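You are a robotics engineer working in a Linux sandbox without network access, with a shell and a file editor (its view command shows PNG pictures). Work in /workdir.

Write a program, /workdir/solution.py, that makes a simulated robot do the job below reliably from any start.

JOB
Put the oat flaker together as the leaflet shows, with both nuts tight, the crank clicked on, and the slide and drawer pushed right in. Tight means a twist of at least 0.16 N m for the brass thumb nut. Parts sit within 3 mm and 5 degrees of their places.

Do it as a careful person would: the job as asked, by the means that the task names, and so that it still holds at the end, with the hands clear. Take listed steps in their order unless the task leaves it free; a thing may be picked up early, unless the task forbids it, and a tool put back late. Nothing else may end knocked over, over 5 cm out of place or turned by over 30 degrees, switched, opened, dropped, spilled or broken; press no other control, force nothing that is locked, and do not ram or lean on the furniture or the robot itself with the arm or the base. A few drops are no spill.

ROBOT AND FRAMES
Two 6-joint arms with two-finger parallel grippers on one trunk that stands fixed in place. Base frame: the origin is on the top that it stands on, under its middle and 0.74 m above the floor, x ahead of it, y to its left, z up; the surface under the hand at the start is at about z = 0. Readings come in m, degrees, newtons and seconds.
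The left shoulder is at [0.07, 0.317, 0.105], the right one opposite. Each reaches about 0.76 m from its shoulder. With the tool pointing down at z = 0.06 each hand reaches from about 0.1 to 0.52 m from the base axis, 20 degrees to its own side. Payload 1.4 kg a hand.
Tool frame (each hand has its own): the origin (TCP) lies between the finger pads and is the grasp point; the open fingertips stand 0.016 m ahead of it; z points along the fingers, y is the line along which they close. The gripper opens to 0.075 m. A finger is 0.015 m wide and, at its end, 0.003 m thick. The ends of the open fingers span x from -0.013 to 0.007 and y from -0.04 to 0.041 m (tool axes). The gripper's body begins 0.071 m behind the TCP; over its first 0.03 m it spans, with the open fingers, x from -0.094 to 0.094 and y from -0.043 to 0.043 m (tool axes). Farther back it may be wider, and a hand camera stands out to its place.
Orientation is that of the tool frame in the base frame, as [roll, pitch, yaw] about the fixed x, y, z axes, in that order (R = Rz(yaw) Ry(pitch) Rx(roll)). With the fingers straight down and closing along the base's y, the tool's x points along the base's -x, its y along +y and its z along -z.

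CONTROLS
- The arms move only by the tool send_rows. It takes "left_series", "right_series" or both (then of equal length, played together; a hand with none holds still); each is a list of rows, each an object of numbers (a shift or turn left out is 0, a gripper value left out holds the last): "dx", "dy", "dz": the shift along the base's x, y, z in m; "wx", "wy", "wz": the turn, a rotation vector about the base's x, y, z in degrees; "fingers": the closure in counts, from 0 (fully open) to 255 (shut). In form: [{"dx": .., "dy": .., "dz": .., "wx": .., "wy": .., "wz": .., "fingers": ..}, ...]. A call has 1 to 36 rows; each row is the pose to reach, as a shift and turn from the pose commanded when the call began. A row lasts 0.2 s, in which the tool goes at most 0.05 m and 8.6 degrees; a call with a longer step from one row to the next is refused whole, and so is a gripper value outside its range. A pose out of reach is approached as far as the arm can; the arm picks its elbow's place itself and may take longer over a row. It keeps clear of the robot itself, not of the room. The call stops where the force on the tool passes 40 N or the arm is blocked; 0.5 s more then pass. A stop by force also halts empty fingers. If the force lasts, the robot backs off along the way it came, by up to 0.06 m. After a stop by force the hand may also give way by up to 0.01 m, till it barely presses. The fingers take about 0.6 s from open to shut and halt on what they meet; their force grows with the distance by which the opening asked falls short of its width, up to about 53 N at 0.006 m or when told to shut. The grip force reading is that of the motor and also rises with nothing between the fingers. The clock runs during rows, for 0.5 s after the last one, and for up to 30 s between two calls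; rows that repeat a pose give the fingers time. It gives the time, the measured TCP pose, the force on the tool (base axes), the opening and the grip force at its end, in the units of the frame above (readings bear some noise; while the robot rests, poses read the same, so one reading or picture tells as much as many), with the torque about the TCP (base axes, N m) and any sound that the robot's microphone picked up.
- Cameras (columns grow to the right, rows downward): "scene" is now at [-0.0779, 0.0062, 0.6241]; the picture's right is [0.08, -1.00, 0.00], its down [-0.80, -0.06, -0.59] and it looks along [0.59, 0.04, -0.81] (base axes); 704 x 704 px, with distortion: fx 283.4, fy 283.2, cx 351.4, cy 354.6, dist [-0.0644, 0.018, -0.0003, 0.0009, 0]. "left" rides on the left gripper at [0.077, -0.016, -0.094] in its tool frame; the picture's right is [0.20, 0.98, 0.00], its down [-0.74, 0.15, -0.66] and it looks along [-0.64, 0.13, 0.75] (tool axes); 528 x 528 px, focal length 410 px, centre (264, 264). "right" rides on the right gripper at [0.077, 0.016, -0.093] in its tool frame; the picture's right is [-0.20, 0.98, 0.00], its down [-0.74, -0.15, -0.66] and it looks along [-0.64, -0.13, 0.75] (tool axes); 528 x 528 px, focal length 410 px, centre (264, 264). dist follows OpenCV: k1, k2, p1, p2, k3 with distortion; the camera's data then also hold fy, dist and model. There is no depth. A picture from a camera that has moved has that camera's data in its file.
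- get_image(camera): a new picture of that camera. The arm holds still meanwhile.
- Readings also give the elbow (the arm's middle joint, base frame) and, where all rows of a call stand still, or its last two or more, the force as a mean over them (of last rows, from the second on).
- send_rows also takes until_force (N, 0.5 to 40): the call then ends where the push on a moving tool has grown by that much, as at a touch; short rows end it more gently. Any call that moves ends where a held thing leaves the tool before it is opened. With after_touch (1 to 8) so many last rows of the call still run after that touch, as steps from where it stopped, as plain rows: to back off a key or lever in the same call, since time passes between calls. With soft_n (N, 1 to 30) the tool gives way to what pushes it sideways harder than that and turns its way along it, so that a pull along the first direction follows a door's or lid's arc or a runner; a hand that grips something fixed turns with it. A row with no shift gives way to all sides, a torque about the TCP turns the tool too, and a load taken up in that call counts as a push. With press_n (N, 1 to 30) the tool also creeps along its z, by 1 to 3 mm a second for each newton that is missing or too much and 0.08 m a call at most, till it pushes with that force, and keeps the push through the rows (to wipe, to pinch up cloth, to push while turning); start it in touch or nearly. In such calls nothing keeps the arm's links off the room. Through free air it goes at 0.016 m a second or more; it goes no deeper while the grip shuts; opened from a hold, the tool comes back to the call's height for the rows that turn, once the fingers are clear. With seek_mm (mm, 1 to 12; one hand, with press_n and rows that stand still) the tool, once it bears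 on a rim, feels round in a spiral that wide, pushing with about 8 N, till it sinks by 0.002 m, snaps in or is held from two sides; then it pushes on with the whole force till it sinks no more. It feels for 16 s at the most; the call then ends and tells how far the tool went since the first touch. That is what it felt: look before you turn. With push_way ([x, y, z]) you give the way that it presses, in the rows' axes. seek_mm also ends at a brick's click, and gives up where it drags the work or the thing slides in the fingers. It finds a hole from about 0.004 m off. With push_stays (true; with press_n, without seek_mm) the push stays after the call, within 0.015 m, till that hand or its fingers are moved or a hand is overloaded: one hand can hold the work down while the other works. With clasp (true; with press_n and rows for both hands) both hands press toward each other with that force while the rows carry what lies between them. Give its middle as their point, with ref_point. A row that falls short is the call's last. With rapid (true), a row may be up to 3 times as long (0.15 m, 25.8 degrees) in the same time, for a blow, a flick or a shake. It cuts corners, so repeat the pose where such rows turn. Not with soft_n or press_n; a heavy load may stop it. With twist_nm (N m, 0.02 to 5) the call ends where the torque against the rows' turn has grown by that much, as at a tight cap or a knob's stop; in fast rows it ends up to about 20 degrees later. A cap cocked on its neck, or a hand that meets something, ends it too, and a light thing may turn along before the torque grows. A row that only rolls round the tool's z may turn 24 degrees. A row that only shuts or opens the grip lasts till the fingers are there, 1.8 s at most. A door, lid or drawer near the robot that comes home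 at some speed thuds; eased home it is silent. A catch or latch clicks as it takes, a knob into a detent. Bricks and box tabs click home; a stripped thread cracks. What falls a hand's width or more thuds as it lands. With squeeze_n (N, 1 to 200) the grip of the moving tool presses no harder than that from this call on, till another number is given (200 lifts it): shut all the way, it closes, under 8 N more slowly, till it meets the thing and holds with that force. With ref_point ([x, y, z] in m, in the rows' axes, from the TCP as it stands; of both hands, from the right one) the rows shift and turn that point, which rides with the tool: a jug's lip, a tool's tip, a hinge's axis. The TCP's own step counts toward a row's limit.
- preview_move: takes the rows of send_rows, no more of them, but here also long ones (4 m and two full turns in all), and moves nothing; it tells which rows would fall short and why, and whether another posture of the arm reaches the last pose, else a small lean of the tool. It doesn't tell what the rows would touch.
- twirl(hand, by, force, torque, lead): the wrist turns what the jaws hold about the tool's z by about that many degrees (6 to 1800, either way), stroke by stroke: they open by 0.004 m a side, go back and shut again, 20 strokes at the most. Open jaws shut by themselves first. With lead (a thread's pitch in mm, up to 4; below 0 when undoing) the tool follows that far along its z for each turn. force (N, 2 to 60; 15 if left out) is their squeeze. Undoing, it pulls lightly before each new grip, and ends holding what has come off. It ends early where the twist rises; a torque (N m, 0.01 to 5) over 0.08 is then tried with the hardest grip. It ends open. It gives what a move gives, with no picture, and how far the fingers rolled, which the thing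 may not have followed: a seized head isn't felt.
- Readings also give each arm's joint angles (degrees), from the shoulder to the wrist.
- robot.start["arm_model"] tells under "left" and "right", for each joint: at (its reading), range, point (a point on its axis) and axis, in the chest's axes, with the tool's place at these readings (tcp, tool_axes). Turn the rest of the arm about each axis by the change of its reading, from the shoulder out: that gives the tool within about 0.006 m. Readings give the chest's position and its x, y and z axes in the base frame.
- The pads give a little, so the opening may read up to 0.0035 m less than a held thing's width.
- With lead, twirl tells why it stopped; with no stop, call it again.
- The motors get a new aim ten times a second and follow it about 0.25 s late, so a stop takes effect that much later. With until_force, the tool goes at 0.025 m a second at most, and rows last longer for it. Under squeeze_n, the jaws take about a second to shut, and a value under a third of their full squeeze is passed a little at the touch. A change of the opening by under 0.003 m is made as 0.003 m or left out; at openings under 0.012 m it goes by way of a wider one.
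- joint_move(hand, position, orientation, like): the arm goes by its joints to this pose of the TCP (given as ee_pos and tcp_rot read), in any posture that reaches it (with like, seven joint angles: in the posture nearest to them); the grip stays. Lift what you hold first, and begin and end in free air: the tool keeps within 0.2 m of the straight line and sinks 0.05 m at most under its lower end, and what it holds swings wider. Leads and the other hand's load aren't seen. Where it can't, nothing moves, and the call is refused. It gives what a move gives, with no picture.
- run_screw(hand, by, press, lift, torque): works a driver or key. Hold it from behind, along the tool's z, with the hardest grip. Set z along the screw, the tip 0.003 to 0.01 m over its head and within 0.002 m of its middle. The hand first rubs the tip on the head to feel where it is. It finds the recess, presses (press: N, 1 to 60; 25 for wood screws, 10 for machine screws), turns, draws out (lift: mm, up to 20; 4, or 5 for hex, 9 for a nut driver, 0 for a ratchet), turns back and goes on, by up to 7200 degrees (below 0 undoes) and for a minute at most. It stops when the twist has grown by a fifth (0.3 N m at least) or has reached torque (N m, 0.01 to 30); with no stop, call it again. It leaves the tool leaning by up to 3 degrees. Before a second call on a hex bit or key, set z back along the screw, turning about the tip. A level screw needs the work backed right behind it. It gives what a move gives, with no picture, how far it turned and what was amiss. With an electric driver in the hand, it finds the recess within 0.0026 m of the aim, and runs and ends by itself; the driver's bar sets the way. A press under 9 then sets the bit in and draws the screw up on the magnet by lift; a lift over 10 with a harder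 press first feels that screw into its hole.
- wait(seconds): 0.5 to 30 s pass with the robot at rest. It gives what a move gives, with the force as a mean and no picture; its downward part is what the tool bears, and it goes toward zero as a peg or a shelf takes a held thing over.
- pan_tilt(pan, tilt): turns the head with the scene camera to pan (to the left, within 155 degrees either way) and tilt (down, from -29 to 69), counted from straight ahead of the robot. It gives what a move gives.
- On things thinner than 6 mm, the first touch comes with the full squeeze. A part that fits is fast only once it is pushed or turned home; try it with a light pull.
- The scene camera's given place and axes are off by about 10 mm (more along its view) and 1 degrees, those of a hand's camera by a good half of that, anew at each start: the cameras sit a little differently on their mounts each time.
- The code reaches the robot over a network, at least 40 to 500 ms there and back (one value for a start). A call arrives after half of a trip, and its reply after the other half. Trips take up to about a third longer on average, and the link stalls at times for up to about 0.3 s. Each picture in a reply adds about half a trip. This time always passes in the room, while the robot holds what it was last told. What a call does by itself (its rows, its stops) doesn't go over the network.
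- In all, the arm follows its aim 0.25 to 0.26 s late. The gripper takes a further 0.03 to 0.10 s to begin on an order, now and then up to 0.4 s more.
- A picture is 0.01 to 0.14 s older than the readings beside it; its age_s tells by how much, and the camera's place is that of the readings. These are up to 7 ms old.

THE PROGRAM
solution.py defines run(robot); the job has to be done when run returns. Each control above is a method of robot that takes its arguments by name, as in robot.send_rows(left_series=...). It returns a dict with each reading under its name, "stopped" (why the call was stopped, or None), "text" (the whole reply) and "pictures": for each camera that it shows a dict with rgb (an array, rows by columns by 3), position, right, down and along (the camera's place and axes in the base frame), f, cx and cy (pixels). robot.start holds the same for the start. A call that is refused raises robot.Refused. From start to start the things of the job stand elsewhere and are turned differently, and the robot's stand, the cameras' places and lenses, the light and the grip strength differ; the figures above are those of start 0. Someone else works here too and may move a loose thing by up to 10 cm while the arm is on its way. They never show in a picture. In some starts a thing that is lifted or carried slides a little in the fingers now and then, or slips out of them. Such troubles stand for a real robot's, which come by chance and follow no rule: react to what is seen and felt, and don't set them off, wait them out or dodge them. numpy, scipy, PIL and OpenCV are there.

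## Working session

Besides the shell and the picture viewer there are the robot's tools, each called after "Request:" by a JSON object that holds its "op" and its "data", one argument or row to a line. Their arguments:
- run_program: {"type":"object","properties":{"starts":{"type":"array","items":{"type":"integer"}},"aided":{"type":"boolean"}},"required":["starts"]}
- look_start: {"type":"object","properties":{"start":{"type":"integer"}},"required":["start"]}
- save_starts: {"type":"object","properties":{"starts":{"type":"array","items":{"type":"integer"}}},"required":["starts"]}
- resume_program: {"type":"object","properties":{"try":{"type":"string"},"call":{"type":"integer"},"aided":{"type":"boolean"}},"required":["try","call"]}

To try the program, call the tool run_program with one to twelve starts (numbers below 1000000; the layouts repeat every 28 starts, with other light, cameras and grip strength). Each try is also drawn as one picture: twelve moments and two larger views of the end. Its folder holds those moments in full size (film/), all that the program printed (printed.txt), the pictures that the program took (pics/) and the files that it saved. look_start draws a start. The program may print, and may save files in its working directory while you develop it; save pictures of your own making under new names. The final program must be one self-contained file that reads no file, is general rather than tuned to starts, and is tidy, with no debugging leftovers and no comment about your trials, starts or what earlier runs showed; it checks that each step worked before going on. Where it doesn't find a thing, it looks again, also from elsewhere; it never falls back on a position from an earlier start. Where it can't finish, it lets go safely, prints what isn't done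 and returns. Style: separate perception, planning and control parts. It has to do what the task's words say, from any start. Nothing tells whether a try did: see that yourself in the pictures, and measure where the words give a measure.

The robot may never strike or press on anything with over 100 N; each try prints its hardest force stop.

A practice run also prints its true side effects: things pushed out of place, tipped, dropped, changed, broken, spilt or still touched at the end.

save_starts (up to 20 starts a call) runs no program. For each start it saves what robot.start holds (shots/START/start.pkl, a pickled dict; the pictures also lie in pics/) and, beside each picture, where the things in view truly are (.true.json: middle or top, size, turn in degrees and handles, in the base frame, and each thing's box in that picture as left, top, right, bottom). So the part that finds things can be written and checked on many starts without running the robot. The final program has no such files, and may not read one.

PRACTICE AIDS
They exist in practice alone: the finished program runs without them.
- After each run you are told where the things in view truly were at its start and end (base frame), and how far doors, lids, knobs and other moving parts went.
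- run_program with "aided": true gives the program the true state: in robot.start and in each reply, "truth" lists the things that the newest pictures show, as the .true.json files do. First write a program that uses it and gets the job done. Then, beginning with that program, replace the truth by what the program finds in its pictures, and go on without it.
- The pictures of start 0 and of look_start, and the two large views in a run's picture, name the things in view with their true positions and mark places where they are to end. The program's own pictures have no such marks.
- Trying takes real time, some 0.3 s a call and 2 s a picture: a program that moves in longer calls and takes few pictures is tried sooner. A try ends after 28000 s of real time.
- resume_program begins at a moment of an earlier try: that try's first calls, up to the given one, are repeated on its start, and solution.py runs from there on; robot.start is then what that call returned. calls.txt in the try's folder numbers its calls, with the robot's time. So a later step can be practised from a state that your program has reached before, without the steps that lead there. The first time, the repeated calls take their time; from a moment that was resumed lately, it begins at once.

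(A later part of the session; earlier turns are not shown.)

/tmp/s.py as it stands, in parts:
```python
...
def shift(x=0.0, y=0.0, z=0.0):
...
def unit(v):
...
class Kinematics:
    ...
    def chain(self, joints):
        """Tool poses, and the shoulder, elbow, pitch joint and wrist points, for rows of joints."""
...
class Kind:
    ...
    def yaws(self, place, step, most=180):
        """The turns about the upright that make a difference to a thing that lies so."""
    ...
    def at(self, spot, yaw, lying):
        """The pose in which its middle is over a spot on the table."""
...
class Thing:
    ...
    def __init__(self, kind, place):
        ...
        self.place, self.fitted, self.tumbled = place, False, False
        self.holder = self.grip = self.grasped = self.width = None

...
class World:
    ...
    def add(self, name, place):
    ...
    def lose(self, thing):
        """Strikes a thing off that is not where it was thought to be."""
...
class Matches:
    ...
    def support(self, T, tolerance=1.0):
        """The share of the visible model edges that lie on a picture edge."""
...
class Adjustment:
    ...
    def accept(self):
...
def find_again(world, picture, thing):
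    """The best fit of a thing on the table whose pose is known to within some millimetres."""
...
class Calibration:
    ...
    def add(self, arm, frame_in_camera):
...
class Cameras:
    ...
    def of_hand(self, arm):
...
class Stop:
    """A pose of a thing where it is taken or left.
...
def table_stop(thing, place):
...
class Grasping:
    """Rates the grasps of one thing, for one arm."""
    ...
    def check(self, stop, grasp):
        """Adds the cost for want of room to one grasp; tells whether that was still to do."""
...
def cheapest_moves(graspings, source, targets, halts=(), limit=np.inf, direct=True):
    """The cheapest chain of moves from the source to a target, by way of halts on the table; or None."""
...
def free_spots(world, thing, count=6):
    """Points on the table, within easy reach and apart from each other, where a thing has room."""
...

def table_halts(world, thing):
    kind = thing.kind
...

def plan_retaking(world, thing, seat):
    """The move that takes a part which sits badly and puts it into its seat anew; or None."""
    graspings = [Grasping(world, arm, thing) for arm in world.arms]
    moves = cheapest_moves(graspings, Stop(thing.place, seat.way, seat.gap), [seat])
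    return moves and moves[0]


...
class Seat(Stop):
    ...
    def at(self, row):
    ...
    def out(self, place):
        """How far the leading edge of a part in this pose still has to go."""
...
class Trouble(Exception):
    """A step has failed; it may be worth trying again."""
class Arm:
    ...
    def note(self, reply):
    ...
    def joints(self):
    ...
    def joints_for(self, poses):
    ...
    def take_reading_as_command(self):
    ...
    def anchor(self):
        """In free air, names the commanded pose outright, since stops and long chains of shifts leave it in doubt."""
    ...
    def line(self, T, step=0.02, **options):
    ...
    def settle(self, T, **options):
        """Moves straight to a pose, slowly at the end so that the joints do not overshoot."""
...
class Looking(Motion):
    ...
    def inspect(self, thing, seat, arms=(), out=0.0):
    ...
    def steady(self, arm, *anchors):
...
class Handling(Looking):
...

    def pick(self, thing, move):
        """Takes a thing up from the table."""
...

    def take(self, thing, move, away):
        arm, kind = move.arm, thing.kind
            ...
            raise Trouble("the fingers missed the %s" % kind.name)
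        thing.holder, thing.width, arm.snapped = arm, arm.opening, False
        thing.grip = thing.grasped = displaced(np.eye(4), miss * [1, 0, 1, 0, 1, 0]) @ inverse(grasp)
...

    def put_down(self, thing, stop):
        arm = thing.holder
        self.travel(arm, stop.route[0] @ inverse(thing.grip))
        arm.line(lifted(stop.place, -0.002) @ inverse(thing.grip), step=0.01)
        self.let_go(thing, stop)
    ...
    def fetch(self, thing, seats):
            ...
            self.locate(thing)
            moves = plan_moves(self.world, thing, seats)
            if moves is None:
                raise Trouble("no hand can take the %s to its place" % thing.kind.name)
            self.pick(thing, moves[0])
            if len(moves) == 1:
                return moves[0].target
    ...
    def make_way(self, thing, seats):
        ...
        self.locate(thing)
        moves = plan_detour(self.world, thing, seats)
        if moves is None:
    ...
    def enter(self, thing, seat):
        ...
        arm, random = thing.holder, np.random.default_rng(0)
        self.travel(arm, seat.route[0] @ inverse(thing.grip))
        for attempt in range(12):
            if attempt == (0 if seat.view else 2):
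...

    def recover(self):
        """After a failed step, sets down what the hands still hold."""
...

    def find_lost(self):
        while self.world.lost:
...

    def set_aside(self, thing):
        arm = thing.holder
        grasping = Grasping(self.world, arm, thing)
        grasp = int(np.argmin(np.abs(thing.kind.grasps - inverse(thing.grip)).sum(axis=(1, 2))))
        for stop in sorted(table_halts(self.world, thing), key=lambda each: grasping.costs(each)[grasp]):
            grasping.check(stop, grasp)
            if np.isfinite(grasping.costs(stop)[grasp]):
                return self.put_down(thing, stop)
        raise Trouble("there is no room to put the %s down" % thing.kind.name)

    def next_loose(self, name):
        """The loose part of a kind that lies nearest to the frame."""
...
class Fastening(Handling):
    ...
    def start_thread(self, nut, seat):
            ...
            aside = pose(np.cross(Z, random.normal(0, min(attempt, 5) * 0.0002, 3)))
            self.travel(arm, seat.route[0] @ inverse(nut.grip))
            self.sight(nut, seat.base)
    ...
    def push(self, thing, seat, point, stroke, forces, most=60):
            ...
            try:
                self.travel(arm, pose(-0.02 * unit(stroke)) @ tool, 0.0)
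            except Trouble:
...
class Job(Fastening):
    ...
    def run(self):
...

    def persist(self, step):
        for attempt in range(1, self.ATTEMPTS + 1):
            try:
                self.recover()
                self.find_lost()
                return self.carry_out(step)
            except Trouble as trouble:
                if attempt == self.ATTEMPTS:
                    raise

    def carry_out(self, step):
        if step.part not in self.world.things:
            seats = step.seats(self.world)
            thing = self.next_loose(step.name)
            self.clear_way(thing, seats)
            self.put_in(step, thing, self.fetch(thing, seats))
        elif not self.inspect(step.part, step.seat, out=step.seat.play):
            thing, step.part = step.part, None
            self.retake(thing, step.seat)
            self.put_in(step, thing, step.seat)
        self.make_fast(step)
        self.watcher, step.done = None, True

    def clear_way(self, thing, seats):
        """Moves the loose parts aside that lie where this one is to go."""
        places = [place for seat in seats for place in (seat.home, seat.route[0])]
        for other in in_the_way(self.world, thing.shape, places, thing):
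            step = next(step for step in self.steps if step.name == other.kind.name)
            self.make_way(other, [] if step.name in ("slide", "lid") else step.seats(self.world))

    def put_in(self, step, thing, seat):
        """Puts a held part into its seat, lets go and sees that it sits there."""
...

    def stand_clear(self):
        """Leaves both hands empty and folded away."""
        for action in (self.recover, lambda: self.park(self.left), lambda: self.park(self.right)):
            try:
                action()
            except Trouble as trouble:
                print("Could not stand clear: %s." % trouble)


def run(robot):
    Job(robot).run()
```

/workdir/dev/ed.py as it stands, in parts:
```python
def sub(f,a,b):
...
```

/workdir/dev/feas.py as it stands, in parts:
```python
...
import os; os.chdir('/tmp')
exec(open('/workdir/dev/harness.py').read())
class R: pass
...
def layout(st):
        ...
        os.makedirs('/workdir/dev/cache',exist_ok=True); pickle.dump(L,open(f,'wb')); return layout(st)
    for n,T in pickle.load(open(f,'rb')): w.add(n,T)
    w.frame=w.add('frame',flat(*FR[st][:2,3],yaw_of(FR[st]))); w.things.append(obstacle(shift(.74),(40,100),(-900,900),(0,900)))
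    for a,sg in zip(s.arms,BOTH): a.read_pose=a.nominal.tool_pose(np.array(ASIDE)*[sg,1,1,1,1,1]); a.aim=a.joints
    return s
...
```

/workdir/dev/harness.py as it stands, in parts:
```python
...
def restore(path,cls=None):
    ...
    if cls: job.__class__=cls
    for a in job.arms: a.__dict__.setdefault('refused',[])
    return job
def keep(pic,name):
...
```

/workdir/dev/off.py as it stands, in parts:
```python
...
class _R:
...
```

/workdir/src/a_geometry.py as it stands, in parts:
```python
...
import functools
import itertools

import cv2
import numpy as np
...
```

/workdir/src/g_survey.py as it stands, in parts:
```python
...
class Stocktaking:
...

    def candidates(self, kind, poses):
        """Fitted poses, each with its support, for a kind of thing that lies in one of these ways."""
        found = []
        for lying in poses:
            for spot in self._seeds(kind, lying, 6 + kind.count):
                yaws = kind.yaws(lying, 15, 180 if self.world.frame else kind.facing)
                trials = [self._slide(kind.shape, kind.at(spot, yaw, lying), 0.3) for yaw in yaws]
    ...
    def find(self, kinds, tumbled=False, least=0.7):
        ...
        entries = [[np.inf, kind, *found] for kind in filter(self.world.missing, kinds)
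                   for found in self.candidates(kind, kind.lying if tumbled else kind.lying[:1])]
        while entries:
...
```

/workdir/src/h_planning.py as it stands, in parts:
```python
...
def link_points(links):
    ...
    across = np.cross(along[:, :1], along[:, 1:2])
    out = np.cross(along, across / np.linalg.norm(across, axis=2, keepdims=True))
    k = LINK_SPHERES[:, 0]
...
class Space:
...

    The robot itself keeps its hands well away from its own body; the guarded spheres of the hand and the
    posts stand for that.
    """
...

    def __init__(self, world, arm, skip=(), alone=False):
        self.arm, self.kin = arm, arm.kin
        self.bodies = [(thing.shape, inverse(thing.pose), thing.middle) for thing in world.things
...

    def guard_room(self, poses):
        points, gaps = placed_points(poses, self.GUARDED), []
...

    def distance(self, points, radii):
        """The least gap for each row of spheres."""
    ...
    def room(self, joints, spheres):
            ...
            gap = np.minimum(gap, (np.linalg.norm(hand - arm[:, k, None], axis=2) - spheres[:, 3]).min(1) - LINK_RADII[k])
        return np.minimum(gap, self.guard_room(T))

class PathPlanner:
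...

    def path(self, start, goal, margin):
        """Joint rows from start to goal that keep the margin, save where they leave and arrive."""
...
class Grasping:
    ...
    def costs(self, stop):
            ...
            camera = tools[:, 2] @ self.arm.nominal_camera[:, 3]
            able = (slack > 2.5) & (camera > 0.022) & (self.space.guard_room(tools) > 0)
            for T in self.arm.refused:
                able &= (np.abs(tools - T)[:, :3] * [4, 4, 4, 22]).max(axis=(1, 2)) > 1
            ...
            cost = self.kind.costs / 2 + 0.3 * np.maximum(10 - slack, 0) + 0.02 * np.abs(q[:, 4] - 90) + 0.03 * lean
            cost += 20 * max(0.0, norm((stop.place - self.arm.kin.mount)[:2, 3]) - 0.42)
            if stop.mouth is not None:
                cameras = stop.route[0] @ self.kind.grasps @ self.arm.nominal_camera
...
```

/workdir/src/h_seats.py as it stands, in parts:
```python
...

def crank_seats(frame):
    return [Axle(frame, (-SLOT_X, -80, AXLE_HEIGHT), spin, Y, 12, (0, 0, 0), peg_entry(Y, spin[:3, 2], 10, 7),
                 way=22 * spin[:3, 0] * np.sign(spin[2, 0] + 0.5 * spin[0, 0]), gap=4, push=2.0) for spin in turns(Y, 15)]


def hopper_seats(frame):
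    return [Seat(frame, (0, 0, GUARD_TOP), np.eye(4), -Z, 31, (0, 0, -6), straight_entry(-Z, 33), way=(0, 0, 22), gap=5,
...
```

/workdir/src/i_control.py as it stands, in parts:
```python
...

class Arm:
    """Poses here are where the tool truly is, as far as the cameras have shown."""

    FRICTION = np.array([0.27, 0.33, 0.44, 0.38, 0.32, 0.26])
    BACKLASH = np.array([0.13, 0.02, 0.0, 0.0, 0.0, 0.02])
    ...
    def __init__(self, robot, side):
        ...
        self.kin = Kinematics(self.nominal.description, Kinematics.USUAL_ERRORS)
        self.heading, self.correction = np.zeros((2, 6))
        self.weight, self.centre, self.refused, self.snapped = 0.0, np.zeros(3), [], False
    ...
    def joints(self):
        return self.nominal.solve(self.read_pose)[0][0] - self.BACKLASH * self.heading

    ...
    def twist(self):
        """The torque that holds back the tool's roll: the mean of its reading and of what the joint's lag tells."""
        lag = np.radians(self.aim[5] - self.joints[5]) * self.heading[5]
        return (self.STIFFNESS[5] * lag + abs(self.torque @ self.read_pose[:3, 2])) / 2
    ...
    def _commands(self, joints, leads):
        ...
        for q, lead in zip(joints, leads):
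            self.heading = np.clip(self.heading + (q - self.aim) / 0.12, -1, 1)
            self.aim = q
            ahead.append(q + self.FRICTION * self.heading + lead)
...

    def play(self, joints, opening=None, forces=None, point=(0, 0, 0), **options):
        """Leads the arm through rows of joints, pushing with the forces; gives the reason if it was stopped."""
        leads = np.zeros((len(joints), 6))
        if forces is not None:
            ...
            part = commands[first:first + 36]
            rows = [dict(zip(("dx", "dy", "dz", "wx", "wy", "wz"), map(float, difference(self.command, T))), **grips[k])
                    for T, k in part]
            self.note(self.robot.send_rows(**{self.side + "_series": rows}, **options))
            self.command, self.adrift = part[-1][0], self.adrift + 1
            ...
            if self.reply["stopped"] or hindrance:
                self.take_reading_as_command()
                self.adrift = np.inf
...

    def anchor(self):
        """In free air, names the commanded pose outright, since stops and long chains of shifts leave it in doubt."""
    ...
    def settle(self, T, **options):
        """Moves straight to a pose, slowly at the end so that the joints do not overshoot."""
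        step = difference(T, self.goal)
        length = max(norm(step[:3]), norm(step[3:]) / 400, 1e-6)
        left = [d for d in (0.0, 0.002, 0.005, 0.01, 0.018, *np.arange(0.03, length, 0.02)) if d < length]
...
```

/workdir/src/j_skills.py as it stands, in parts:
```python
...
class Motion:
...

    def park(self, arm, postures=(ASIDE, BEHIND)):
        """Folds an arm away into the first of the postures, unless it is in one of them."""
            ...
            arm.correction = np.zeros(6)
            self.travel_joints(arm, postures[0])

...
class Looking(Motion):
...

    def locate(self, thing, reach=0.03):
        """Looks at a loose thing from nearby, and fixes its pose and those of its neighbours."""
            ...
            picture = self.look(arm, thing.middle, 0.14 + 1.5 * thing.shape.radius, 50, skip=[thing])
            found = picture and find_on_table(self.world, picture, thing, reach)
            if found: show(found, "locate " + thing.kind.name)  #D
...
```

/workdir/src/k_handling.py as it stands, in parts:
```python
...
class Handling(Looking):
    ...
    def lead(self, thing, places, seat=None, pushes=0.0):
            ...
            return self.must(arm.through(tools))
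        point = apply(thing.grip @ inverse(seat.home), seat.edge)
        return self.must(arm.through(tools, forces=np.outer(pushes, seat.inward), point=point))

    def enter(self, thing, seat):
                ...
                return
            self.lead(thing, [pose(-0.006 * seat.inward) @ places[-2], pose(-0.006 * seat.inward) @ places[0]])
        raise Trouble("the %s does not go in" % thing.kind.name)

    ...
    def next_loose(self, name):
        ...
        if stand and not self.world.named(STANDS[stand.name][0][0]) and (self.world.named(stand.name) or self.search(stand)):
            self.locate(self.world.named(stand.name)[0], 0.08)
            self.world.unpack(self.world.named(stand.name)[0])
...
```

```bash
cd /workdir
cp dev/exp1.py dev/crankblock.py
python3 - <<'E'
exec(open('dev/ed.py').read())
# A
sub('i_',"FRICTION = np.array([0.27, 0.33, 0.44, 0.38, 0.32, 0.26])","FRICTION = np.array([0.23, 0.34, 0.45, 0.41, 0.33, 0.28])")
sub('i_',"self.heading, self.correction = np.zeros((2, 6))","self.heading, self.trend, self.correction = np.zeros((3, 6))")
sub('i_',"- self.BACKLASH * self.heading","- self.BACKLASH * self.trend")
sub('i_',"self.joints[5]) * self.heading[5]","self.joints[5]) * self.trend[5]")
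sub('i_',"""            self.heading = np.clip(self.heading + (q - self.aim) / 0.12, -1, 1)
""","""            self.heading, self.trend = np.clip(np.array([self.heading, self.trend]) + (q - self.aim) / 0.12, -1, 1)
""")
span('i_',"    def play(self","        leads = np.zeros",'''    def _rows(self, poses):
        return [dict(zip(("dx", "dy", "dz", "wx", "wy", "wz"), map(float, difference(self.command, T)))) for T in poses]

    def first_refused(self, joints):
        """The first of some rows of joints that the robot would not go to, or None."""
        picked = np.unique(np.linspace(len(joints) - 1, 0, 36).astype(int))
        text = self.robot.preview_move(**{self.side + "_series": self._rows(self.nominal.chain(joints[picked])[0])})["text"]
        short = re.search(r"fall short\\D*(\\d+)", text)
        if short: log("preview", len(joints), text[:20], text[text.find("("):][:100])  #D
        return short and picked[int(short.group(1)) - 1]

    def play(self, joints, opening=None, forces=None, point=(0, 0, 0), **options):
        """Leads the arm through rows of joints, pushing with the forces; gives the reason if it was stopped."""
''')
span('i_',"            rows = [dict(zip((\"dx\"","            self.note(self.robot.send_rows",'''            rows = [dict(row, **grips[k]) for row, (_, k) in zip(self._rows(T for T, _ in part), part)]
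''')
span('i_',"                self.take_reading_as_command()","    def anchor",'''                self.count_from_here()
                self.command, self.adrift = self.read_pose, np.inf
                return self.reply["stopped"] or hindrance
        return None

    def count_from_here(self):
        """Has the next move made up for friction from where the joints are, not from where they were sent."""
        self.heading, self.aim = np.zeros(6), self.joints

''')
sub('i_',"        step = difference(T, self.goal)\n","        self.count_from_here()\n        step = difference(T, self.goal)\n")
sub('a_',"import itertools\n","import itertools\nimport re\n")
sub('k_',"""        point = apply(thing.grip @ inverse(seat.home), seat.edge)
""","""        arm.count_from_here()
        point = apply(thing.grip @ inverse(seat.home), seat.edge)
""")
sub('k_',"""            self.lead(thing, [pose(-0.006 * seat.inward) @ places[-2], pose(-0.006 * seat.inward) @ places[0]])
""","""            clear = [pose(-0.006 * seat.inward) @ place for place in (thing.pose, places[0])]
            self.lead(thing, clear[:1] + between(*clear, 0.003, 4))
""")
# B
sub('h_plan',"across / np.linalg.norm(across, axis=2, keepdims=True))","across / np.maximum(np.linalg.norm(across, axis=2, keepdims=True), 1e-9))")
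# F
sub('g_sur',"def candidates(self, kind, poses):","def candidates(self, kind, tumbled):")
sub('g_sur','''"""Fitted poses, each with its support, for a kind of thing that lies in one of these ways."""''','''"""Fitted poses, each with its support, for a kind of thing that lies as it was set out, or has tumbled."""''')
sub('g_sur',"for lying in poses:","for lying in kind.lying if tumbled else kind.lying[:1]:")
sub('g_sur',"180 if self.world.frame else kind.facing","180 if tumbled else kind.facing")
sub('g_sur',"self.candidates(kind, kind.lying if tumbled else kind.lying[:1])","self.candidates(kind, tumbled)")
sub('j_',"find_on_table(self.world, picture, thing, reach)","find_on_table(self.world, picture, thing, reach, most)")
sub('j_',"def locate(self, thing, reach=0.03):","def locate(self, thing, reach=0.03, most=180):")
sub('k_',"self.locate(self.world.named(stand.name)[0], 0.08)","self.locate(self.world.named(stand.name)[0], 0.08, 60)")
E
python3 - <<'E'
import pickle,collections,re
P=pickle.load(open('/workdir/runs/024_start16/prev.pkl','rb'))
print(type(P),len(P)); 
x=P[0]; print([type(a) for a in x])
T=[a for x in P for a in x if isinstance(a,str) and len(a)>8]
c=collections.Counter(re.sub(r'\d+','N',t)[:150] for t in T)
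for k,v in c.most_common(4): print(v,k)
print([t for t in T if 'short' in t][3][:600])
E
```

```text
<class 'tuple'> 2
[<class 'tuple'>, <class 'tuple'>, <class 'tuple'>, <class 'tuple'>, <class 'tuple'>, <class 'tuple'>, <class 'tuple'>, <class 'tuple'>, <class 'tuple'>, <class 'tuple'>, <class 'tuple'>, <class 'tuple'>, <class 'tuple'>, <class 'tuple'>, <class 'tuple'>, <class 'tuple'>, <class 'tuple'>, <class 'tuple'>, <class 'tuple'>, <class 'tuple'>, <class 'tuple'>, <class 'tuple'>, <class 'tuple'>, <class 'tuple'>, <class 'tuple'>, <class 'tuple'>, <class 'tuple'>, <class 'tuple'>, <class 'tuple'>, <class 'tuple'>, <class 'tuple'>, <class 'tuple'>, <class 'tuple'>, <class 'tuple'>, <class 'tuple'>, <class 'tuple'>, <class 'tuple'>, <class 'tuple'>, <class 'tuple'>, <class 'tuple'>, <class 'tuple'>, <class 'tuple'>, <class 'tuple'>, <class 'tuple'>, <class 'tuple'>, <class 'tuple'>, <class 'tuple'>, <class 'tuple'>, <class 'tuple'>, <class 'tuple'>, <class 'tuple'>, <class 'tuple'>, <class 'tuple'>, <class 'tuple'>, <class 'tuple'>, <class 'tuple'>, <class 'tuple'>, <class 'tuple'>, <class 'tuple'>, <class 'tuple'>, <class 'tuple'>, <class 'tuple'>, <class 'tuple'>, <class 'tuple'>, <class 'tuple'>, <class 'tuple'>, <class 'tuple'>, <class 'tuple'>, <class 'tuple'>, <class 'tuple'>, <class 'tuple'>, <class 'tuple'>, <class 'tuple'>, <class 'tuple'>, <class 'tuple'>, <class 'tuple'>, <class 'tuple'>, <class 'tuple'>, <class 'tuple'>, <class 'tuple'>, <class 'tuple'>, <class 'tuple'>, <class 'tuple'>, <class 'tuple'>, <class 'tuple'>, <class 'tuple'>, <class 'tuple'>, <class 'tuple'>, <class 'tuple'>, <class 'tuple'>, <class 'tuple'>, <class 'tuple'>, <class 'tuple'>, <class 'tuple'>, <class 'tuple'>, <class 'tuple'>, <class 'tuple'>, <class 'tuple'>, <class 'tuple'>,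 <class 'tuple'>, <class 'tuple'>, <class 'tuple'>, <class 'tuple'>, <class 'tuple'>, <class 'tuple'>, <class 'tuple'>, <class 'tuple'>, <class 'tuple'>, <class 'tuple'>, <class 'tuple'>, <class 'tuple'>, <class 'tuple'>, <class 'tuple'>, <class 'tuple'>, <class 'tuple'>, <class 'tuple'>, <class 'tuple'>, <class 'tuple'>, <class 'tuple'>, <class 'tuple'>, <class 'tuple'>, <class 'tuple'>, <class 'tuple'>, <class 'tuple'>, <class 'tuple'>, <class 'tuple'>, <class 'tuple'>, <class 'tuple'>, <class 'tuple'>, <class 'tuple'>, <class 'tuple'>, <class 'tuple'>, <class 'tuple'>, <class 'tuple'>, <class 'tuple'>, <class 'tuple'>, <class 'tuple'>, <class 'tuple'>, <class 'tuple'>, <class 'tuple'>, <class 'tuple'>, <class 'tuple'>, <class 'tuple'>, <class 'tuple'>, <class 'tuple'>, <class 'tuple'>, <class 'tuple'>, <class 'tuple'>, <class 'tuple'>, <class 'tuple'>, <class 'tuple'>, <class 'tuple'>, <class 'tuple'>, <class 'tuple'>, <class 'tuple'>, <class 'tuple'>, <class 'tuple'>, <class 'tuple'>, <class 'tuple'>, <class 'tuple'>, <class 'tuple'>, <class 'tuple'>, <class 'tuple'>, <class 'tuple'>, <class 'tuple'>, <class 'tuple'>, <class 'tuple'>, <class 'tuple'>, <class 'tuple'>, <class 'tuple'>, <class 'tuple'>, <class 'tuple'>, <class 'tuple'>, <class 'tuple'>, <class 'tuple'>, <class 'tuple'>, <class 'tuple'>, <class 'tuple'>, <class 'tuple'>, <class 'tuple'>, <class 'tuple'>, <class 'tuple'>, <class 'tuple'>, <class 'tuple'>, <class 'tuple'>, <class 'tuple'>, <class 'tuple'>, <class 'tuple'>, <class 'tuple'>, <class 'tuple'>, <class 'tuple'>, <class 'tuple'>, <class 'tuple'>, <class 'tuple'>, <class 'tuple'>, <class 'tuple'>, <class 'tuple'>, <class 'tuple'>, <class 'tuple'>, <class 'tuple'>, <class 'tuple'>, <class 'tuple'>, <class 'tuple'>, <class 'tuple'>, <class 'tuple'>,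 <class 'tuple'>, <class 'tuple'>, <class 'tuple'>, <class 'tuple'>, <class 'tuple'>, <class 'tuple'>, <class 'tuple'>, <class 'tuple'>, <class 'tuple'>, <class 'tuple'>, <class 'tuple'>, <class 'tuple'>, <class 'tuple'>, <class 'tuple'>, <class 'tuple'>, <class 'tuple'>, <class 'tuple'>, <class 'tuple'>, <class 'tuple'>, <class 'tuple'>, <class 'tuple'>, <class 'tuple'>, <class 'tuple'>, <class 'tuple'>, <class 'tuple'>, <class 'tuple'>, <class 'tuple'>, <class 'tuple'>, <class 'tuple'>, <class 'tuple'>, <class 'tuple'>, <class 'tuple'>, <class 'tuple'>, <class 'tuple'>, <class 'tuple'>, <class 'tuple'>, <class 'tuple'>, <class 'tuple'>, <class 'tuple'>, <class 'tuple'>, <class 'tuple'>, <class 'tuple'>, <class 'tuple'>, <class 'tuple'>, <class 'tuple'>, <class 'tuple'>, <class 'tuple'>, <class 'tuple'>, <class 'tuple'>, <class 'tuple'>, <class 'tuple'>, <class 'tuple'>, <class 'tuple'>, <class 'tuple'>, <class 'tuple'>, <class 'tuple'>, <class 'tuple'>, <class 'tuple'>, <class 'tuple'>, <class 'tuple'>, <class 'tuple'>, <class 'tuple'>, <class 'tuple'>, <class 'tuple'>, <class 'tuple'>, <class 'tuple'>, <class 'tuple'>, <class 'tuple'>, <class 'tuple'>, <class 'tuple'>, <class 'tuple'>, <class 'tuple'>, <class 'tuple'>, <class 'tuple'>, <class 'tuple'>, <class 'tuple'>, <class 'tuple'>, <class 'tuple'>, <class 'tuple'>, <class 'tuple'>, <class 'tuple'>, <class 'tuple'>, <class 'tuple'>, <class 'tuple'>, <class 'tuple'>, <class 'tuple'>, <class 'tuple'>, <class 'tuple'>, <class 'tuple'>, <class 'tuple'>, <class 'tuple'>, <class 'tuple'>, <class 'tuple'>, <class 'tuple'>, <class 'tuple'>, <class 'tuple'>, <class 'tuple'>, <class 'tuple'>, <class 'tuple'>, <class 'tuple'>, <class 'tuple'>, <class 'tuple'>, <class 'tuple'>, <class 'tuple'>, <class 'tuple'>, <class 'tuple'>,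 <class 'tuple'>, <class 'tuple'>, <class 'tuple'>, <class 'tuple'>, <class 'tuple'>, <class 'tuple'>, <class 'tuple'>, <class 'tuple'>, <class 'tuple'>, <class 'tuple'>, <class 'tuple'>, <class 'tuple'>, <class 'tuple'>, <class 'tuple'>, <class 'tuple'>, <class 'tuple'>, <class 'tuple'>, <class 'tuple'>, <class 'tuple'>, <class 'tuple'>, <class 'tuple'>, <class 'tuple'>, <class 'tuple'>, <class 'tuple'>, <class 'tuple'>, <class 'tuple'>, <class 'tuple'>, <class 'tuple'>, <class 'tuple'>, <class 'tuple'>, <class 'tuple'>, <class 'tuple'>, <class 'tuple'>, <class 'tuple'>, <class 'tuple'>, <class 'tuple'>, <class 'tuple'>, <class 'tuple'>, <class 'tuple'>, <class 'tuple'>, <class 'tuple'>, <class 'tuple'>, <class 'tuple'>, <class 'tuple'>, <class 'tuple'>, <class 'tuple'>, <class 'tuple'>, <class 'tuple'>, <class 'tuple'>, <class 'tuple'>, <class 'tuple'>, <class 'tuple'>, <class 'tuple'>, <class 'tuple'>, <class 'tuple'>, <class 'tuple'>, <class 'tuple'>, <class 'tuple'>, <class 'tuple'>, <class 'tuple'>, <class 'tuple'>, <class 'tuple'>, <class 'tuple'>, <class 'tuple'>, <class 'tuple'>, <class 'tuple'>, <class 'tuple'>, <class 'tuple'>, <class 'tuple'>, <class 'tuple'>, <class 'tuple'>, <class 'tuple'>, <class 'tuple'>, <class 'tuple'>, <class 'tuple'>, <class 'tuple'>, <class 'tuple'>, <class 'tuple'>, <class 'tuple'>, <class 'tuple'>, <class 'tuple'>, <class 'tuple'>, <class 'tuple'>, <class 'tuple'>, <class 'tuple'>, <class 'tuple'>, <class 'tuple'>, <class 'tuple'>, <class 'tuple'>, <class 'tuple'>, <class 'tuple'>, <class 'tuple'>, <class 'tuple'>, <class 'tuple'>, <class 'tuple'>, <class 'tuple'>, <class 'tuple'>, <class 'tuple'>, <class 'tuple'>, <class 'tuple'>, <class 'tuple'>, <class 'tuple'>, <class 'tuple'>, <class 'tuple'>, <class 'tuple'>, <class 'tuple'>,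 <class 'tuple'>, <class 'tuple'>, <class 'tuple'>]Traceback (most recent call last):
  File "<stdin>", line 8, in <module>
IndexError: list index out of range
```

```bash
cd /workdir; python3 - <<'E'
import pickle,collections,re
P=pickle.load(open('/workdir/runs/024_start16/prev.pkl','rb'))
def strs(x):
    if isinstance(x,str): yield x
    elif isinstance(x,(list,tuple)):
        for a in x: yield from strs(a)
    elif isinstance(x,dict): yield from strs(list(x.values()))
T=[t for t in strs(P) if len(t)>12]
c=collections.Counter(re.sub(r'[\d.]+','N',t)[:110] for t in T)
for k,v in c.most_common(4): print(v,k)
print([t for t in T if 'short' in t][3][:500])
E
```

```text
261 every row is in reach
13 right hand would fall short: row N, N, N, N, N, N, N, N, N, N (row N: the arm would meet the robot's body; sho
13 right hand would fall short: row N, N, N, N, N, N, N, N, N, N, N, N, N (row N: the arm would meet the robot's 
12 right hand would fall short: row N, N, N, N, N, N, N, N (row N: the arm would meet the robot's body; short by 
right hand would fall short: row 34, 35, 36 (row 34: the arm would meet the robot's body; short by 0.006 m and 1.0 degrees; no clear posture reaches the last pose from here)
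```

```bash
cd /workdir; python3 - <<'E'
exec(open('dev/ed.py').read())
sub('a_',"import itertools\nimport re\n","import itertools\n")
span('i_',"    def first_refused","    def play(",'''    def allows(self, joints):
        """Whether the robot would go through rows of joints; it keeps the arms away from itself."""
        picked = np.unique(np.linspace(len(joints) - 1, 0, 36).astype(int))
        text = self.robot.preview_move(**{self.side + "_series": self._rows(self.nominal.chain(joints[picked])[0])})["text"]
        if "fall short" in text: log("preview", len(joints), text[:5], text[text.find("("):][:100])  #D
        return "fall short" not in text

''')
sub('i_','''class Arm:
''','''class Barred(Trouble):
    """An arm has no way to a pose, and has not moved."""


class Arm:
''')
span('j_',"    def path(self","    def park(",'''    def path(self, arm, joints, opening, caution):
        planner = PathPlanner(Space(self.world, arm, caution=caution), self.carried_spheres(arm, opening))
        for margin in (self.margin, self.margin / 2):
            rows = planner.path(arm.aim, joints, margin)
            if rows is not None:
                return paced(arm.kin, rows, planner.room(rows))
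        return None

    def travel_joints(self, arm, goals, opening=None):
        """Goes to the first of some rows of joints, provided that the arm can go on through the others."""
        for caution in (0, 0.02, 0.04):
            rows = self.path(arm, goals[0], opening, caution)
            if rows is None:
                break
            if arm.allows(np.vstack([rows, goals])):
                self.must(arm.play(rows, opening))
                return arm.anchor()
        arm.refused += list(arm.kin.chain(goals)[0])
        raise Barred("the %s arm has no way there" % arm.side)

    def travel(self, arm, T, opening=None, beyond=()):
        """Takes a hand to a pose; the other arm makes room, unless one of the two is to watch the other."""
        if self.watcher is None:
            self.park(self.world.other(arm))
        if norm(difference(arm.goal, T) * [1, 1, 1, 0.003, 0.003, 0.003]) > 0.12:
            arm.correction = np.zeros(6)
        self.travel_joints(arm, arm.joints_for([T, *beyond]), opening)

''')
sub('j_',"self.travel_joints(arm, postures[0])","self.travel_joints(arm, postures[:1])")
sub('h_plan','''    The robot itself keeps its hands well away from its own body; the guarded spheres of the hand and the
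    posts stand for that.''','''    The robot itself keeps its hands well away from its own body; the guarded spheres of the hand and the
    posts are a rough stand-in for that, and the caution is added to them.''')
sub('h_plan',"def __init__(self, world, arm, skip=(), alone=False):\n        self.arm, self.kin = arm, arm.kin","def __init__(self, world, arm, skip=(), alone=False, caution=0.0):\n        self.arm, self.kin, self.caution = arm, arm.kin, caution")
span('h_plan',"    def guard_room","    def distance(",'''    def guard_gap(self, poses):
        points, gaps = placed_points(poses, self.GUARDED), []
        for foot, span, radius in self.posts:
            nearest = foot + np.clip((points - foot) @ span / (span @ span), 0, 1)[..., None] * span
            gaps.append(np.linalg.norm(points - nearest, axis=2) - self.GUARDED[:, 3] - radius)
        return np.min(gaps, axis=(0, 2)) - self.caution

''')
sub('h_plan',"        return np.minimum(gap, self.guard_room(T))","        return np.minimum(gap, np.interp(self.guard_gap(T), [-0.1, -0.04, 0, 0.025, 0.07], [-0.01, 0.0005, 0.002, 0.01, self.FAR]))")
sub('h_plan',"            able = (slack > 2.5) & (camera > 0.022) & (self.space.guard_room(tools) > 0)\n","            guard = self.space.guard_gap(tools)\n            able = (slack > 2.5) & (camera > 0.022) & (guard > -0.04)\n")
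sub('h_plan',"            cost += 20 * max(0.0, norm((stop.place - self.arm.kin.mount)[:2, 3]) - 0.42)\n","            cost += 20 * max(0.0, norm((stop.place - self.arm.kin.mount)[:2, 3]) - 0.42) + 200 * np.maximum(-guard, 0)\n")
E
cat > dev/why.py <<'E'
"""why.py start name: draws the layout from above and tells what blocks"""
import sys; A=sys.argv[1:]; sys.argv=['x']; __name__='y'
exec(open('/workdir/dev/feas.py').read())
def topview(w,mark=(),scale=700):
    im=np.full((int(.75*scale),int(1.3*scale),3),255,np.uint8); P=lambda p:np.stack([(0.65-p[:,1])*scale,(0.7-p[:,0])*scale],1).astype(np.int32)
    for t in sorted(w.things,key=lambda t:t.top):
        for so in t.shape.solids:
            c=(0,0,255) if t in mark else (int(200-min(t.top,.2)*900),)*3
            cv2.polylines(im,[cv2.convexHull(P(apply(t.pose,so.points)))],True,c,1)
    return im
E
cat > /tmp/w1.py <<'E'
exec(open('/workdir/dev/why.py').read())
ims=[]
for st,name in ((1,'bush'),(10,'bush'),(6,'short roller'),(19,'clamp')):
    s=layout(st); w=s.world; step=[x for x in leaflet() if x.name==name][0]; bad=[]
    for th in w.loose(name):
        t0=time.time(); ms=plan_moves(w,th,step.seats(w)); print(st,name,(th.middle*1e3).round(),round(yaw_of(th.place)),ms and [m.arm.side for m in ms],'%.1fs'%(time.time()-t0))
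        if not ms: bad.append(th)
    ims.append(topview(w,bad,560))
cv2.imwrite('/workdir/view/a.png',np.vstack([np.hstack(ims[:2]),np.hstack(ims[2:])]))
E
python3 /tmp/w1.py
```

```text
1 bush [482. -19.  11.] 89 ['left'] 0.1s
1 bush [478. 140.  11.] 25 None 0.3s
1 bush [494.  80.  11.] 143 ['left'] 0.1s
1 bush [230. 149.  11.] -160 ['left'] 0.1s
10 bush [413. 337.  11.] 31 ['left', 'left'] 0.7s
10 bush [228.  97.  11.] -91 ['left'] 0.0s
10 bush [478. -35.  11.] 31 None 0.3s
10 bush [197.   0.  11.] 138 ['left'] 0.0s
6 short roller [492. 182.  24.] 15 None 1.8s
19 clamp [498. 147.  12.] 106 None 0.2s
19 clamp [392. 493.  12.] -24 ['left'] 0.0s
```

View /workdir/view/a.png

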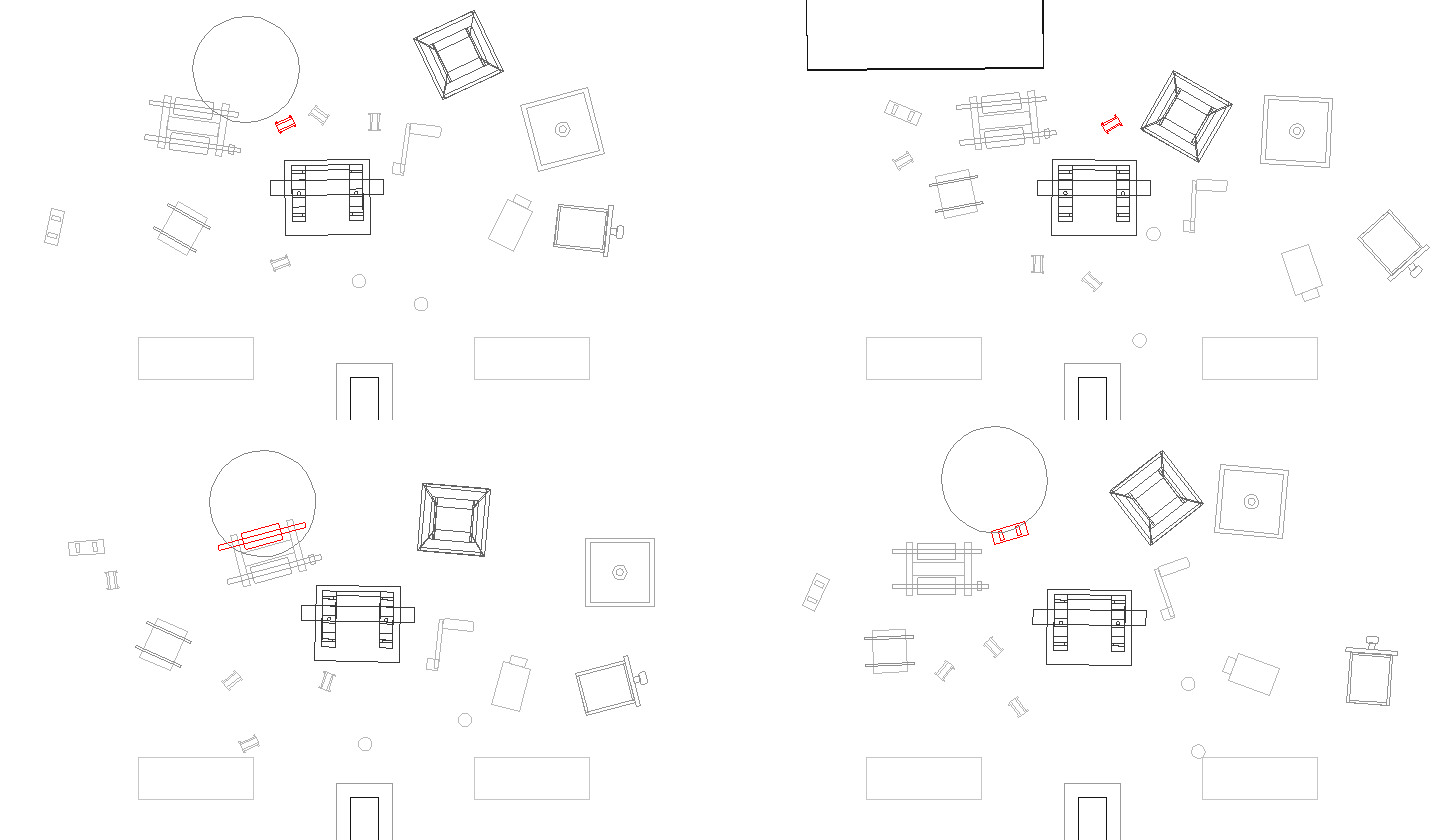

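```bash
cd /workdir; cat > /tmp/w2.py <<'E'
exec(open('/workdir/dev/off.py').read())
for d in sorted(glob.glob('/workdir/runs/0[34]*')):
    c=sorted(glob.glob(d+'/ck*.pkl'))
    if not c or int(os.path.basename(d)[:3])<37: continue
    try: s=load(os.path.basename(d),int(c[0][-8:-4]))
    except Exception as e: continue
    if int(c[0][-8:-4])>80: continue
    print(os.path.basename(d),[(t.kind.name,(t.middle[:2]*1e3).round().tolist()) for t in s.world.things if t.kind.name in('bowl','leaflet')])
for st in range(28):
    L=pickle.load(open(f'/workdir/dev/cache/lay{st}.pkl','rb')); print(st,[(n[0],(T[:2,3]*1e3).round().astype(int).tolist()) for n,T in L if n in('bowl','leaflet')],end='; ')
E
python3 /tmp/w2.py
```

```text
037_start12 [('leaflet', [679.0, 223.0]), ('bowl', [697.0, -637.0])]
037_start2 [('bowl', [661.0, -595.0]), ('leaflet', [677.0, 228.0])]
037_start20 [('leaflet', [661.0, 253.0]), ('bowl', [673.0, -591.0])]
037_start24 [('leaflet', [657.0, 494.0]), ('bowl', [702.0, -416.0])]
037_start3 [('leaflet', [675.0, 301.0]), ('bowl', [680.0, -536.0])]
037_start4 [('bowl', [644.0, -447.0]), ('leaflet', [638.0, 451.0])]
037_start7 [('leaflet', [649.0, 214.0]), ('bowl', [659.0, -645.0])]
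037_start9 [('leaflet', [651.0, 430.0]), ('bowl', [678.0, -438.0])]
040_start28 [('leaflet', [660.0, 380.0]), ('bowl', [682.0, -489.0])]
040_start29 [('leaflet', [654.0, 357.0]), ('bowl', [667.0, -474.0])]
040_start33 [('leaflet', [662.0, 301.0]), ('bowl', [658.0, -532.0])]
040_start34 [('leaflet', [652.0, 313.0]), ('bowl', [661.0, -539.0])]
040_start36 [('leaflet', [630.0, 290.0]), ('bowl', [666.0, -540.0])]
040_start38 [('leaflet', [692.0, 295.0]), ('bowl', [683.0, -546.0])]
040_start39 [('leaflet', [664.0, 219.0]), ('bowl', [668.0, -639.0])]
040_start40 [('leaflet', [678.0, 228.0]), ('bowl', [704.0, -644.0])]
0 [('l', [569, 360])]; 1 [('b', [576, 210])]; 2 [('l', [605, 241])]; 3 [('b', [600, 185])]; 4 [('l', [600, 484])]; 5 [('b', [614, 158])]; 6 [('b', [551, 181])]; 7 [('l', [574, 226])]; 8 [('l', [573, 280])]; 9 []; 10 [('l', [576, 297])]; 11 [('l', [531, 229])]; 12 [('l', [588, 219])]; 13 [('l', [504, 196])]; 14 []; 15 []; 16 [('l', [564, 204])]; 17 [('l', [578, 313])]; 18 [('l', [533, 200])]; 19 [('b', [593, 174])]; 20 [('l', [552, 246])]; 21 [('l', [547, 291])]; 22 [('l', [559, 305])]; 23 [('b', [549, 223])]; 24 []; 25 [('l', [593, 292])]; 26 [('l', [575, 265])]; 27 [('l', [527, 210])]; 
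```

```bash
cd /workdir; python3 - <<'E'
exec(open('dev/ed.py').read())
span('k_',"    def pick(self","    def take(",'''    def approach(self, thing, plan):
        """Plans till a hand may hover over a thing for the first of the moves; gives those moves, or None."""
        for _ in range(15):
            moves = plan()
            if moves is None:
                break
            arm, grasp, stop = moves[0][:3]
            log("moves", thing.kind.name, thing.middle * 1e3, [(m.arm.side, m.grasp, (m.target.place @ thing.kind.grasps[m.grasp])[:3, 2], m.target.place[:2, 3] * 1e3) for m in moves])  #D
            tool = thing.pose @ thing.kind.grasps[grasp]
            try:
                self.travel(arm, pose(stop.way) @ tool, thing.kind.widths[grasp] + 2 * stop.gap, [tool])
            except Barred:
                continue
            return moves
        return None

    def pick(self, thing, move):
        """Takes up the thing on the table that a hand hovers over."""
        found = find_again(self.world, self.cameras.of_hand(move.arm), thing)
        show(found, "before grasp")  #D
        if found.support[thing] < 0.4:
            raise Trouble("the %s is no longer where it lay" % thing.kind.name)
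        found.accept()
        self.take(thing, move, move.source.way)

    def retake(self, thing, seat):
        """Takes a part out of its seat again."""
        moves = self.approach(thing, lambda: plan_retaking(self.world, thing, seat))
        if moves is None:
            raise Trouble("no hand can get at the %s" % thing.kind.name)
        self.steady(moves[0].arm, seat.base, thing)
        self.take(thing, moves[0], (seat.out(thing.pose) - seat.out(seat.route[0])) * seat.inward)

''')
sub('h_plan','''    moves = cheapest_moves(graspings, Stop(thing.place, seat.way, seat.gap), [seat])
    return moves and moves[0]
''','''    return cheapest_moves(graspings, Stop(thing.place, seat.way, seat.gap), [seat])


def stops_in_reach(world, thing, stops):
    """The stops that a held thing can be taken to as it is held, the best first."""
    grasping = Grasping(world, thing.holder, thing)
    for stop in stops:
        if np.isfinite(grasping.costs(stop)[thing.grasp]):
            grasping.check(stop, thing.grasp)
    costs = {stop: grasping.costs(stop)[thing.grasp] for stop in stops}
    return sorted((stop for stop in stops if np.isfinite(costs[stop])), key=costs.get)
''')
sub('h_plan','"""The move that takes a part which sits badly and puts it into its seat anew; or None."""','"""Moves that take a part which sits badly and put it into its seat anew; or None."""')
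sub('e_',"self.holder = self.grip = self.grasped = self.width = None","self.holder = self.grasp = self.grip = self.grasped = self.width = None")
sub('k_',"thing.holder, thing.width, arm.snapped = arm, arm.opening, False","thing.holder, thing.grasp, thing.width, arm.snapped = arm, move.grasp, arm.opening, False")
sub('k_',"""        self.travel(arm, stop.route[0] @ inverse(thing.grip))
        arm.line(""","""        self.carry(thing, stop)
        arm.line(""")
sub('k_',"    def put_down(self",'''    def carry(self, thing, stop):
        """Takes a held thing to where the route to a stop begins."""
        tools = [place @ inverse(thing.grip) for place in (*stop.route, stop.place)]
        self.travel(thing.holder, tools[0], beyond=tools[1:])

    def put_down(self''')
span('k_',"            moves = plan_moves(self.world, thing, seats)","            self.pick(thing, moves[0])\n            if len",'''            moves = self.approach(thing, lambda: plan_moves(self.world, thing, seats))
            if moves is None:
                raise Trouble("no hand can take the %s to its place" % thing.kind.name)
''')
span('k_',"        moves = plan_detour(","        self.pick(thing, moves[0])\n        self.put_down",'''        moves = self.approach(thing, lambda: plan_detour(self.world, thing, seats))
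        if moves is None:
            raise Trouble("the %s cannot be moved out of the way" % thing.kind.name)
''')
sub('k_',"        self.travel(arm, seat.route[0] @ inverse(thing.grip))\n        for attempt","        self.carry(thing, seat)\n        for attempt")
sub('l_',"self.travel(arm, seat.route[0] @ inverse(nut.grip))","self.carry(nut, seat)")
sub('l_',"self.travel(arm, pose(-0.02 * unit(stroke)) @ tool, 0.0)","self.travel(arm, pose(-0.02 * unit(stroke)) @ tool, 0.0, [tool, pose(stroke) @ tool])")
span('k_',"    def recover(self","    def find_lost",'''    def still_held(self):
        """After a failed step, strikes off what has slipped out of a hand; gives what has not, or None."""
        self.watcher = None
        for thing in filter(None, map(self.world.load, self.arms)):
            if not thing.dropped:
                return thing
            thing.holder.weight, thing.place, thing.holder = 0.0, thing.pose, None
            self.world.lose(thing)
        return None

''')
span('k_',"    def set_aside(self","    def next_loose",'''    def set_aside(self, thing):
        """Puts a held thing down on the table."""
        for stop in stops_in_reach(self.world, thing, table_halts(self.world, thing, thing.kind.lying))[:8]:
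            try:
                return self.put_down(thing, stop)
            except Barred:
                continue
        raise Trouble("there is no room to put the %s down" % thing.kind.name)

''')
span('h_plan',"def table_halts(","def plan_retaking",'''def table_halts(world, thing, poses, count=6):
    """Stops on the table for a thing that is to lie in one of these ways."""
    return [table_stop(thing, thing.kind.at(spot, yaw, lying)) for spot in free_spots(world, thing, count)
            for lying in poses for yaw in thing.kind.yaws(lying, 22.5)]


def plan_moves(world, thing, targets):
    """Moves that bring a loose thing to one of the targets, setting it down on the way if need be."""
    graspings = [Grasping(world, arm, thing) for arm in world.arms]
    source, poses = table_stop(thing, thing.place), thing.kind.lying
    return (cheapest_moves(graspings, source, targets, limit=26)
            or cheapest_moves(graspings, source, targets, table_halts(world, thing, poses[:1]))
            or cheapest_moves(graspings, source, targets, table_halts(world, thing, poses, 4)))


def plan_detour(world, thing, targets):
    """Moves that begin by setting a loose thing down elsewhere."""
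    graspings = [Grasping(world, arm, thing) for arm in world.arms]
    source, halts = table_stop(thing, thing.place), table_halts(world, thing, thing.kind.lying[:1])
    return cheapest_moves(graspings, source, targets, halts, direct=False) or cheapest_moves(graspings, source, halts)


''')
span('m_',"    def persist(self","    def clear_way",'''    def persist(self, step):
        for attempt in range(self.ATTEMPTS):
            if attempt % 4 == 0:
                self.left.refused, self.right.refused = [], []
            try:
                return self.carry_out(step, attempt)
            except Trouble as trouble:
                log("TROUBLE", step.title, trouble)  #D
                if attempt == self.ATTEMPTS - 1:
                    raise

    def carry_out(self, step, attempt):
        """Takes a step on from wherever earlier attempts have left it."""
        seats, held = step.seats(self.world), self.still_held()
        usable = held and held.kind.name == step.name and stops_in_reach(self.world, held, seats)
        if held and (not usable or attempt % 3 == 0 and step.name != "guard"):
            held = self.set_aside(held)
        self.find_lost()
        if held:
            self.put_in(step, held, usable[attempt % len(usable)])
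        elif step.part not in self.world.things:
            thing = self.next_loose(step.name)
            self.clear_way(thing, seats)
            self.put_in(step, thing, self.fetch(thing, seats))
        elif not self.inspect(step.part, step.seat, out=step.seat.play):
            self.retake(step.part, step.seat)
            self.put_in(step, step.part, step.seat)
        self.make_fast(step)
        self.watcher, step.done = None, True

''')
sub('m_','''        arm = thing.holder
        try:''','''        arm, step.part, thing.fitted = thing.holder, None, False
        try:''')
span('m_',"    def stand_clear","def run(robot)",'''    def stand_clear(self):
        """Leaves both hands empty and folded away."""
        def empty_hands():
            held = self.still_held()
            if held:
                self.set_aside(held)

        for action in (empty_hands, lambda: self.park(self.left), lambda: self.park(self.right)):
            try:
                action()
            except Trouble as trouble:
                print("Could not stand clear: %s." % trouble)


''')
s=open('dev/feas.py').read()
s=s.replace("for n,T in pickle.load(open(f,'rb')): w.add(n,T)","for n,T in pickle.load(open(f,'rb')):\n        if n not in ('bowl','leaflet'): w.add(n,T)\n    w.add('bowl',shift(.67,-.54)); w.add('leaflet',shift(.565,.3))")
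open('dev/feas.py','w').write(s)
s=open('dev/harness.py').read()
s=s.replace("    for a in job.arms: a.__dict__.setdefault('refused',[])\n","    for a in job.arms: a.__dict__.setdefault('refused',[]); a.__dict__.setdefault('trend',a.heading.copy())\n")
open('dev/harness.py','w').write(s)
E
python3 dev/build.py /tmp/s.py | tail -5; cat dev/crankblock.py
```

```text
unused globals set()
set-only attrs {'force'}
unused local align {'best'}
unused local resting {'_place'}
lines 2716 long [527, 625, 1059, 1327, 1375, 1413, 1814, 1824, 2020, 2206, 2247, 2406, 2422, 2605]
exec(open('/workdir/dev/harness.py').read())
def click_on(self, crank, seat):
    arm=crank.holder; place=seat.out_by(-0.001); tool=place@inverse(crank.grip); point = apply(crank.grip @ inverse(seat.home), seat.edge)
    def ramp(a,b,n,**k):
        st=arm.through([tool]*n, forces=np.outer(np.linspace(a,b,n+1)[1:],seat.inward), point=point,**k)
        log("push",a,b,n,k,str(st)[:50],'off',(difference(seat.home, crank.pose)*U)[:4], arm.force,'jlag',arm.nominal.solve(arm.command)[0][0]-arm.joints,'snap',arm.snapped); return st
    def test(name,steps):
        log('TEST',name); last=0
        for f,n in steps:
            if ramp(last,f,n): break
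            last=f
        else: ramp(last,0,10)
        arm.through([tool]*2); arm.snapped=False
    test('slow',[(20,24)]+[(f,4) for f in range(21,38)])
    test('long call',[(20,24),(36,36)])
    test('short calls',[(20,24)]+[(f,1) for f in range(21,38)])
    test('fast',[(10,4),(20,4),(24,2),(28,2)])
    log('TEST press'); ramp(0,20,24)
    for n in (5,10,20,30): ramp(20,20,15,press_n=n,push_way=[0,1,0])
    raise SystemError
Fastening.click_on=click_on
def run(robot):
    robot=spy(robot); s=restore('/workdir/runs/040_start36/ck0519.pkl'); s.ATTEMPTS=2; s.until='hopper'; go(s)
```

```bash
cd /workdir; python3 - <<'E'
exec(open('dev/ed.py').read())
span('h_seats',"def crank_seats","def hopper_seats",'''def crank_seats(frame):
    return [Axle(frame, (-SLOT_X, -80, AXLE_HEIGHT), spin, Y, 12, (0, 0, 0), peg_entry(Y, spin[:3, 2], 10, 7),
                 way=-22 * spin[:3, 0], gap=4, push=2.0) for spin in [turn(Y, 0)]]


''')
E
python3 dev/feas.py crank 8,16,0,3,5,12; python3 dev/feas.py crank | awk '{printf "%s %s %s; ",$1,$2,$3}'
```

```text
8 y-0.00 cr:XX 0s
16 y+0.01 cr:XX 0s
0 y+0.04 cr:? 0s
3 y+0.00 cr:? 0s
5 y-0.00 cr:? 0s
12 y-0.10 cr:XX 0s
0 y+0.04 cr:?; 1 y+0.07 cr:XX; 2 y-0.04 cr:?; 3 y+0.00 cr:?; 4 y+0.11 cr:?; 5 y-0.00 cr:?; 6 y+0.01 cr:XX; 7 y-0.10 cr:?; 8 y-0.00 cr:XX; 9 y+0.09 cr:XX; 10 y-0.00 cr:XX; 11 y-0.09 cr:?; 12 y-0.10 cr:XX; 13 y-0.11 cr:?; 14 y+0.01 cr:?; 15 y-0.00 cr:XX; 16 y+0.01 cr:XX; 17 y+0.01 cr:?; 18 y-0.10 cr:?; 19 y+0.00 cr:XX; 20 y-0.06 cr:?; 21 y-0.00 cr:XX; 22 y+0.00 cr:XX; 23 y+0.05 cr:XX; 24 y+0.11 cr:XX; 25 y+0.05 cr:XX; 26 y+0.01 cr:?; 27 y-0.09 cr:?; 
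```

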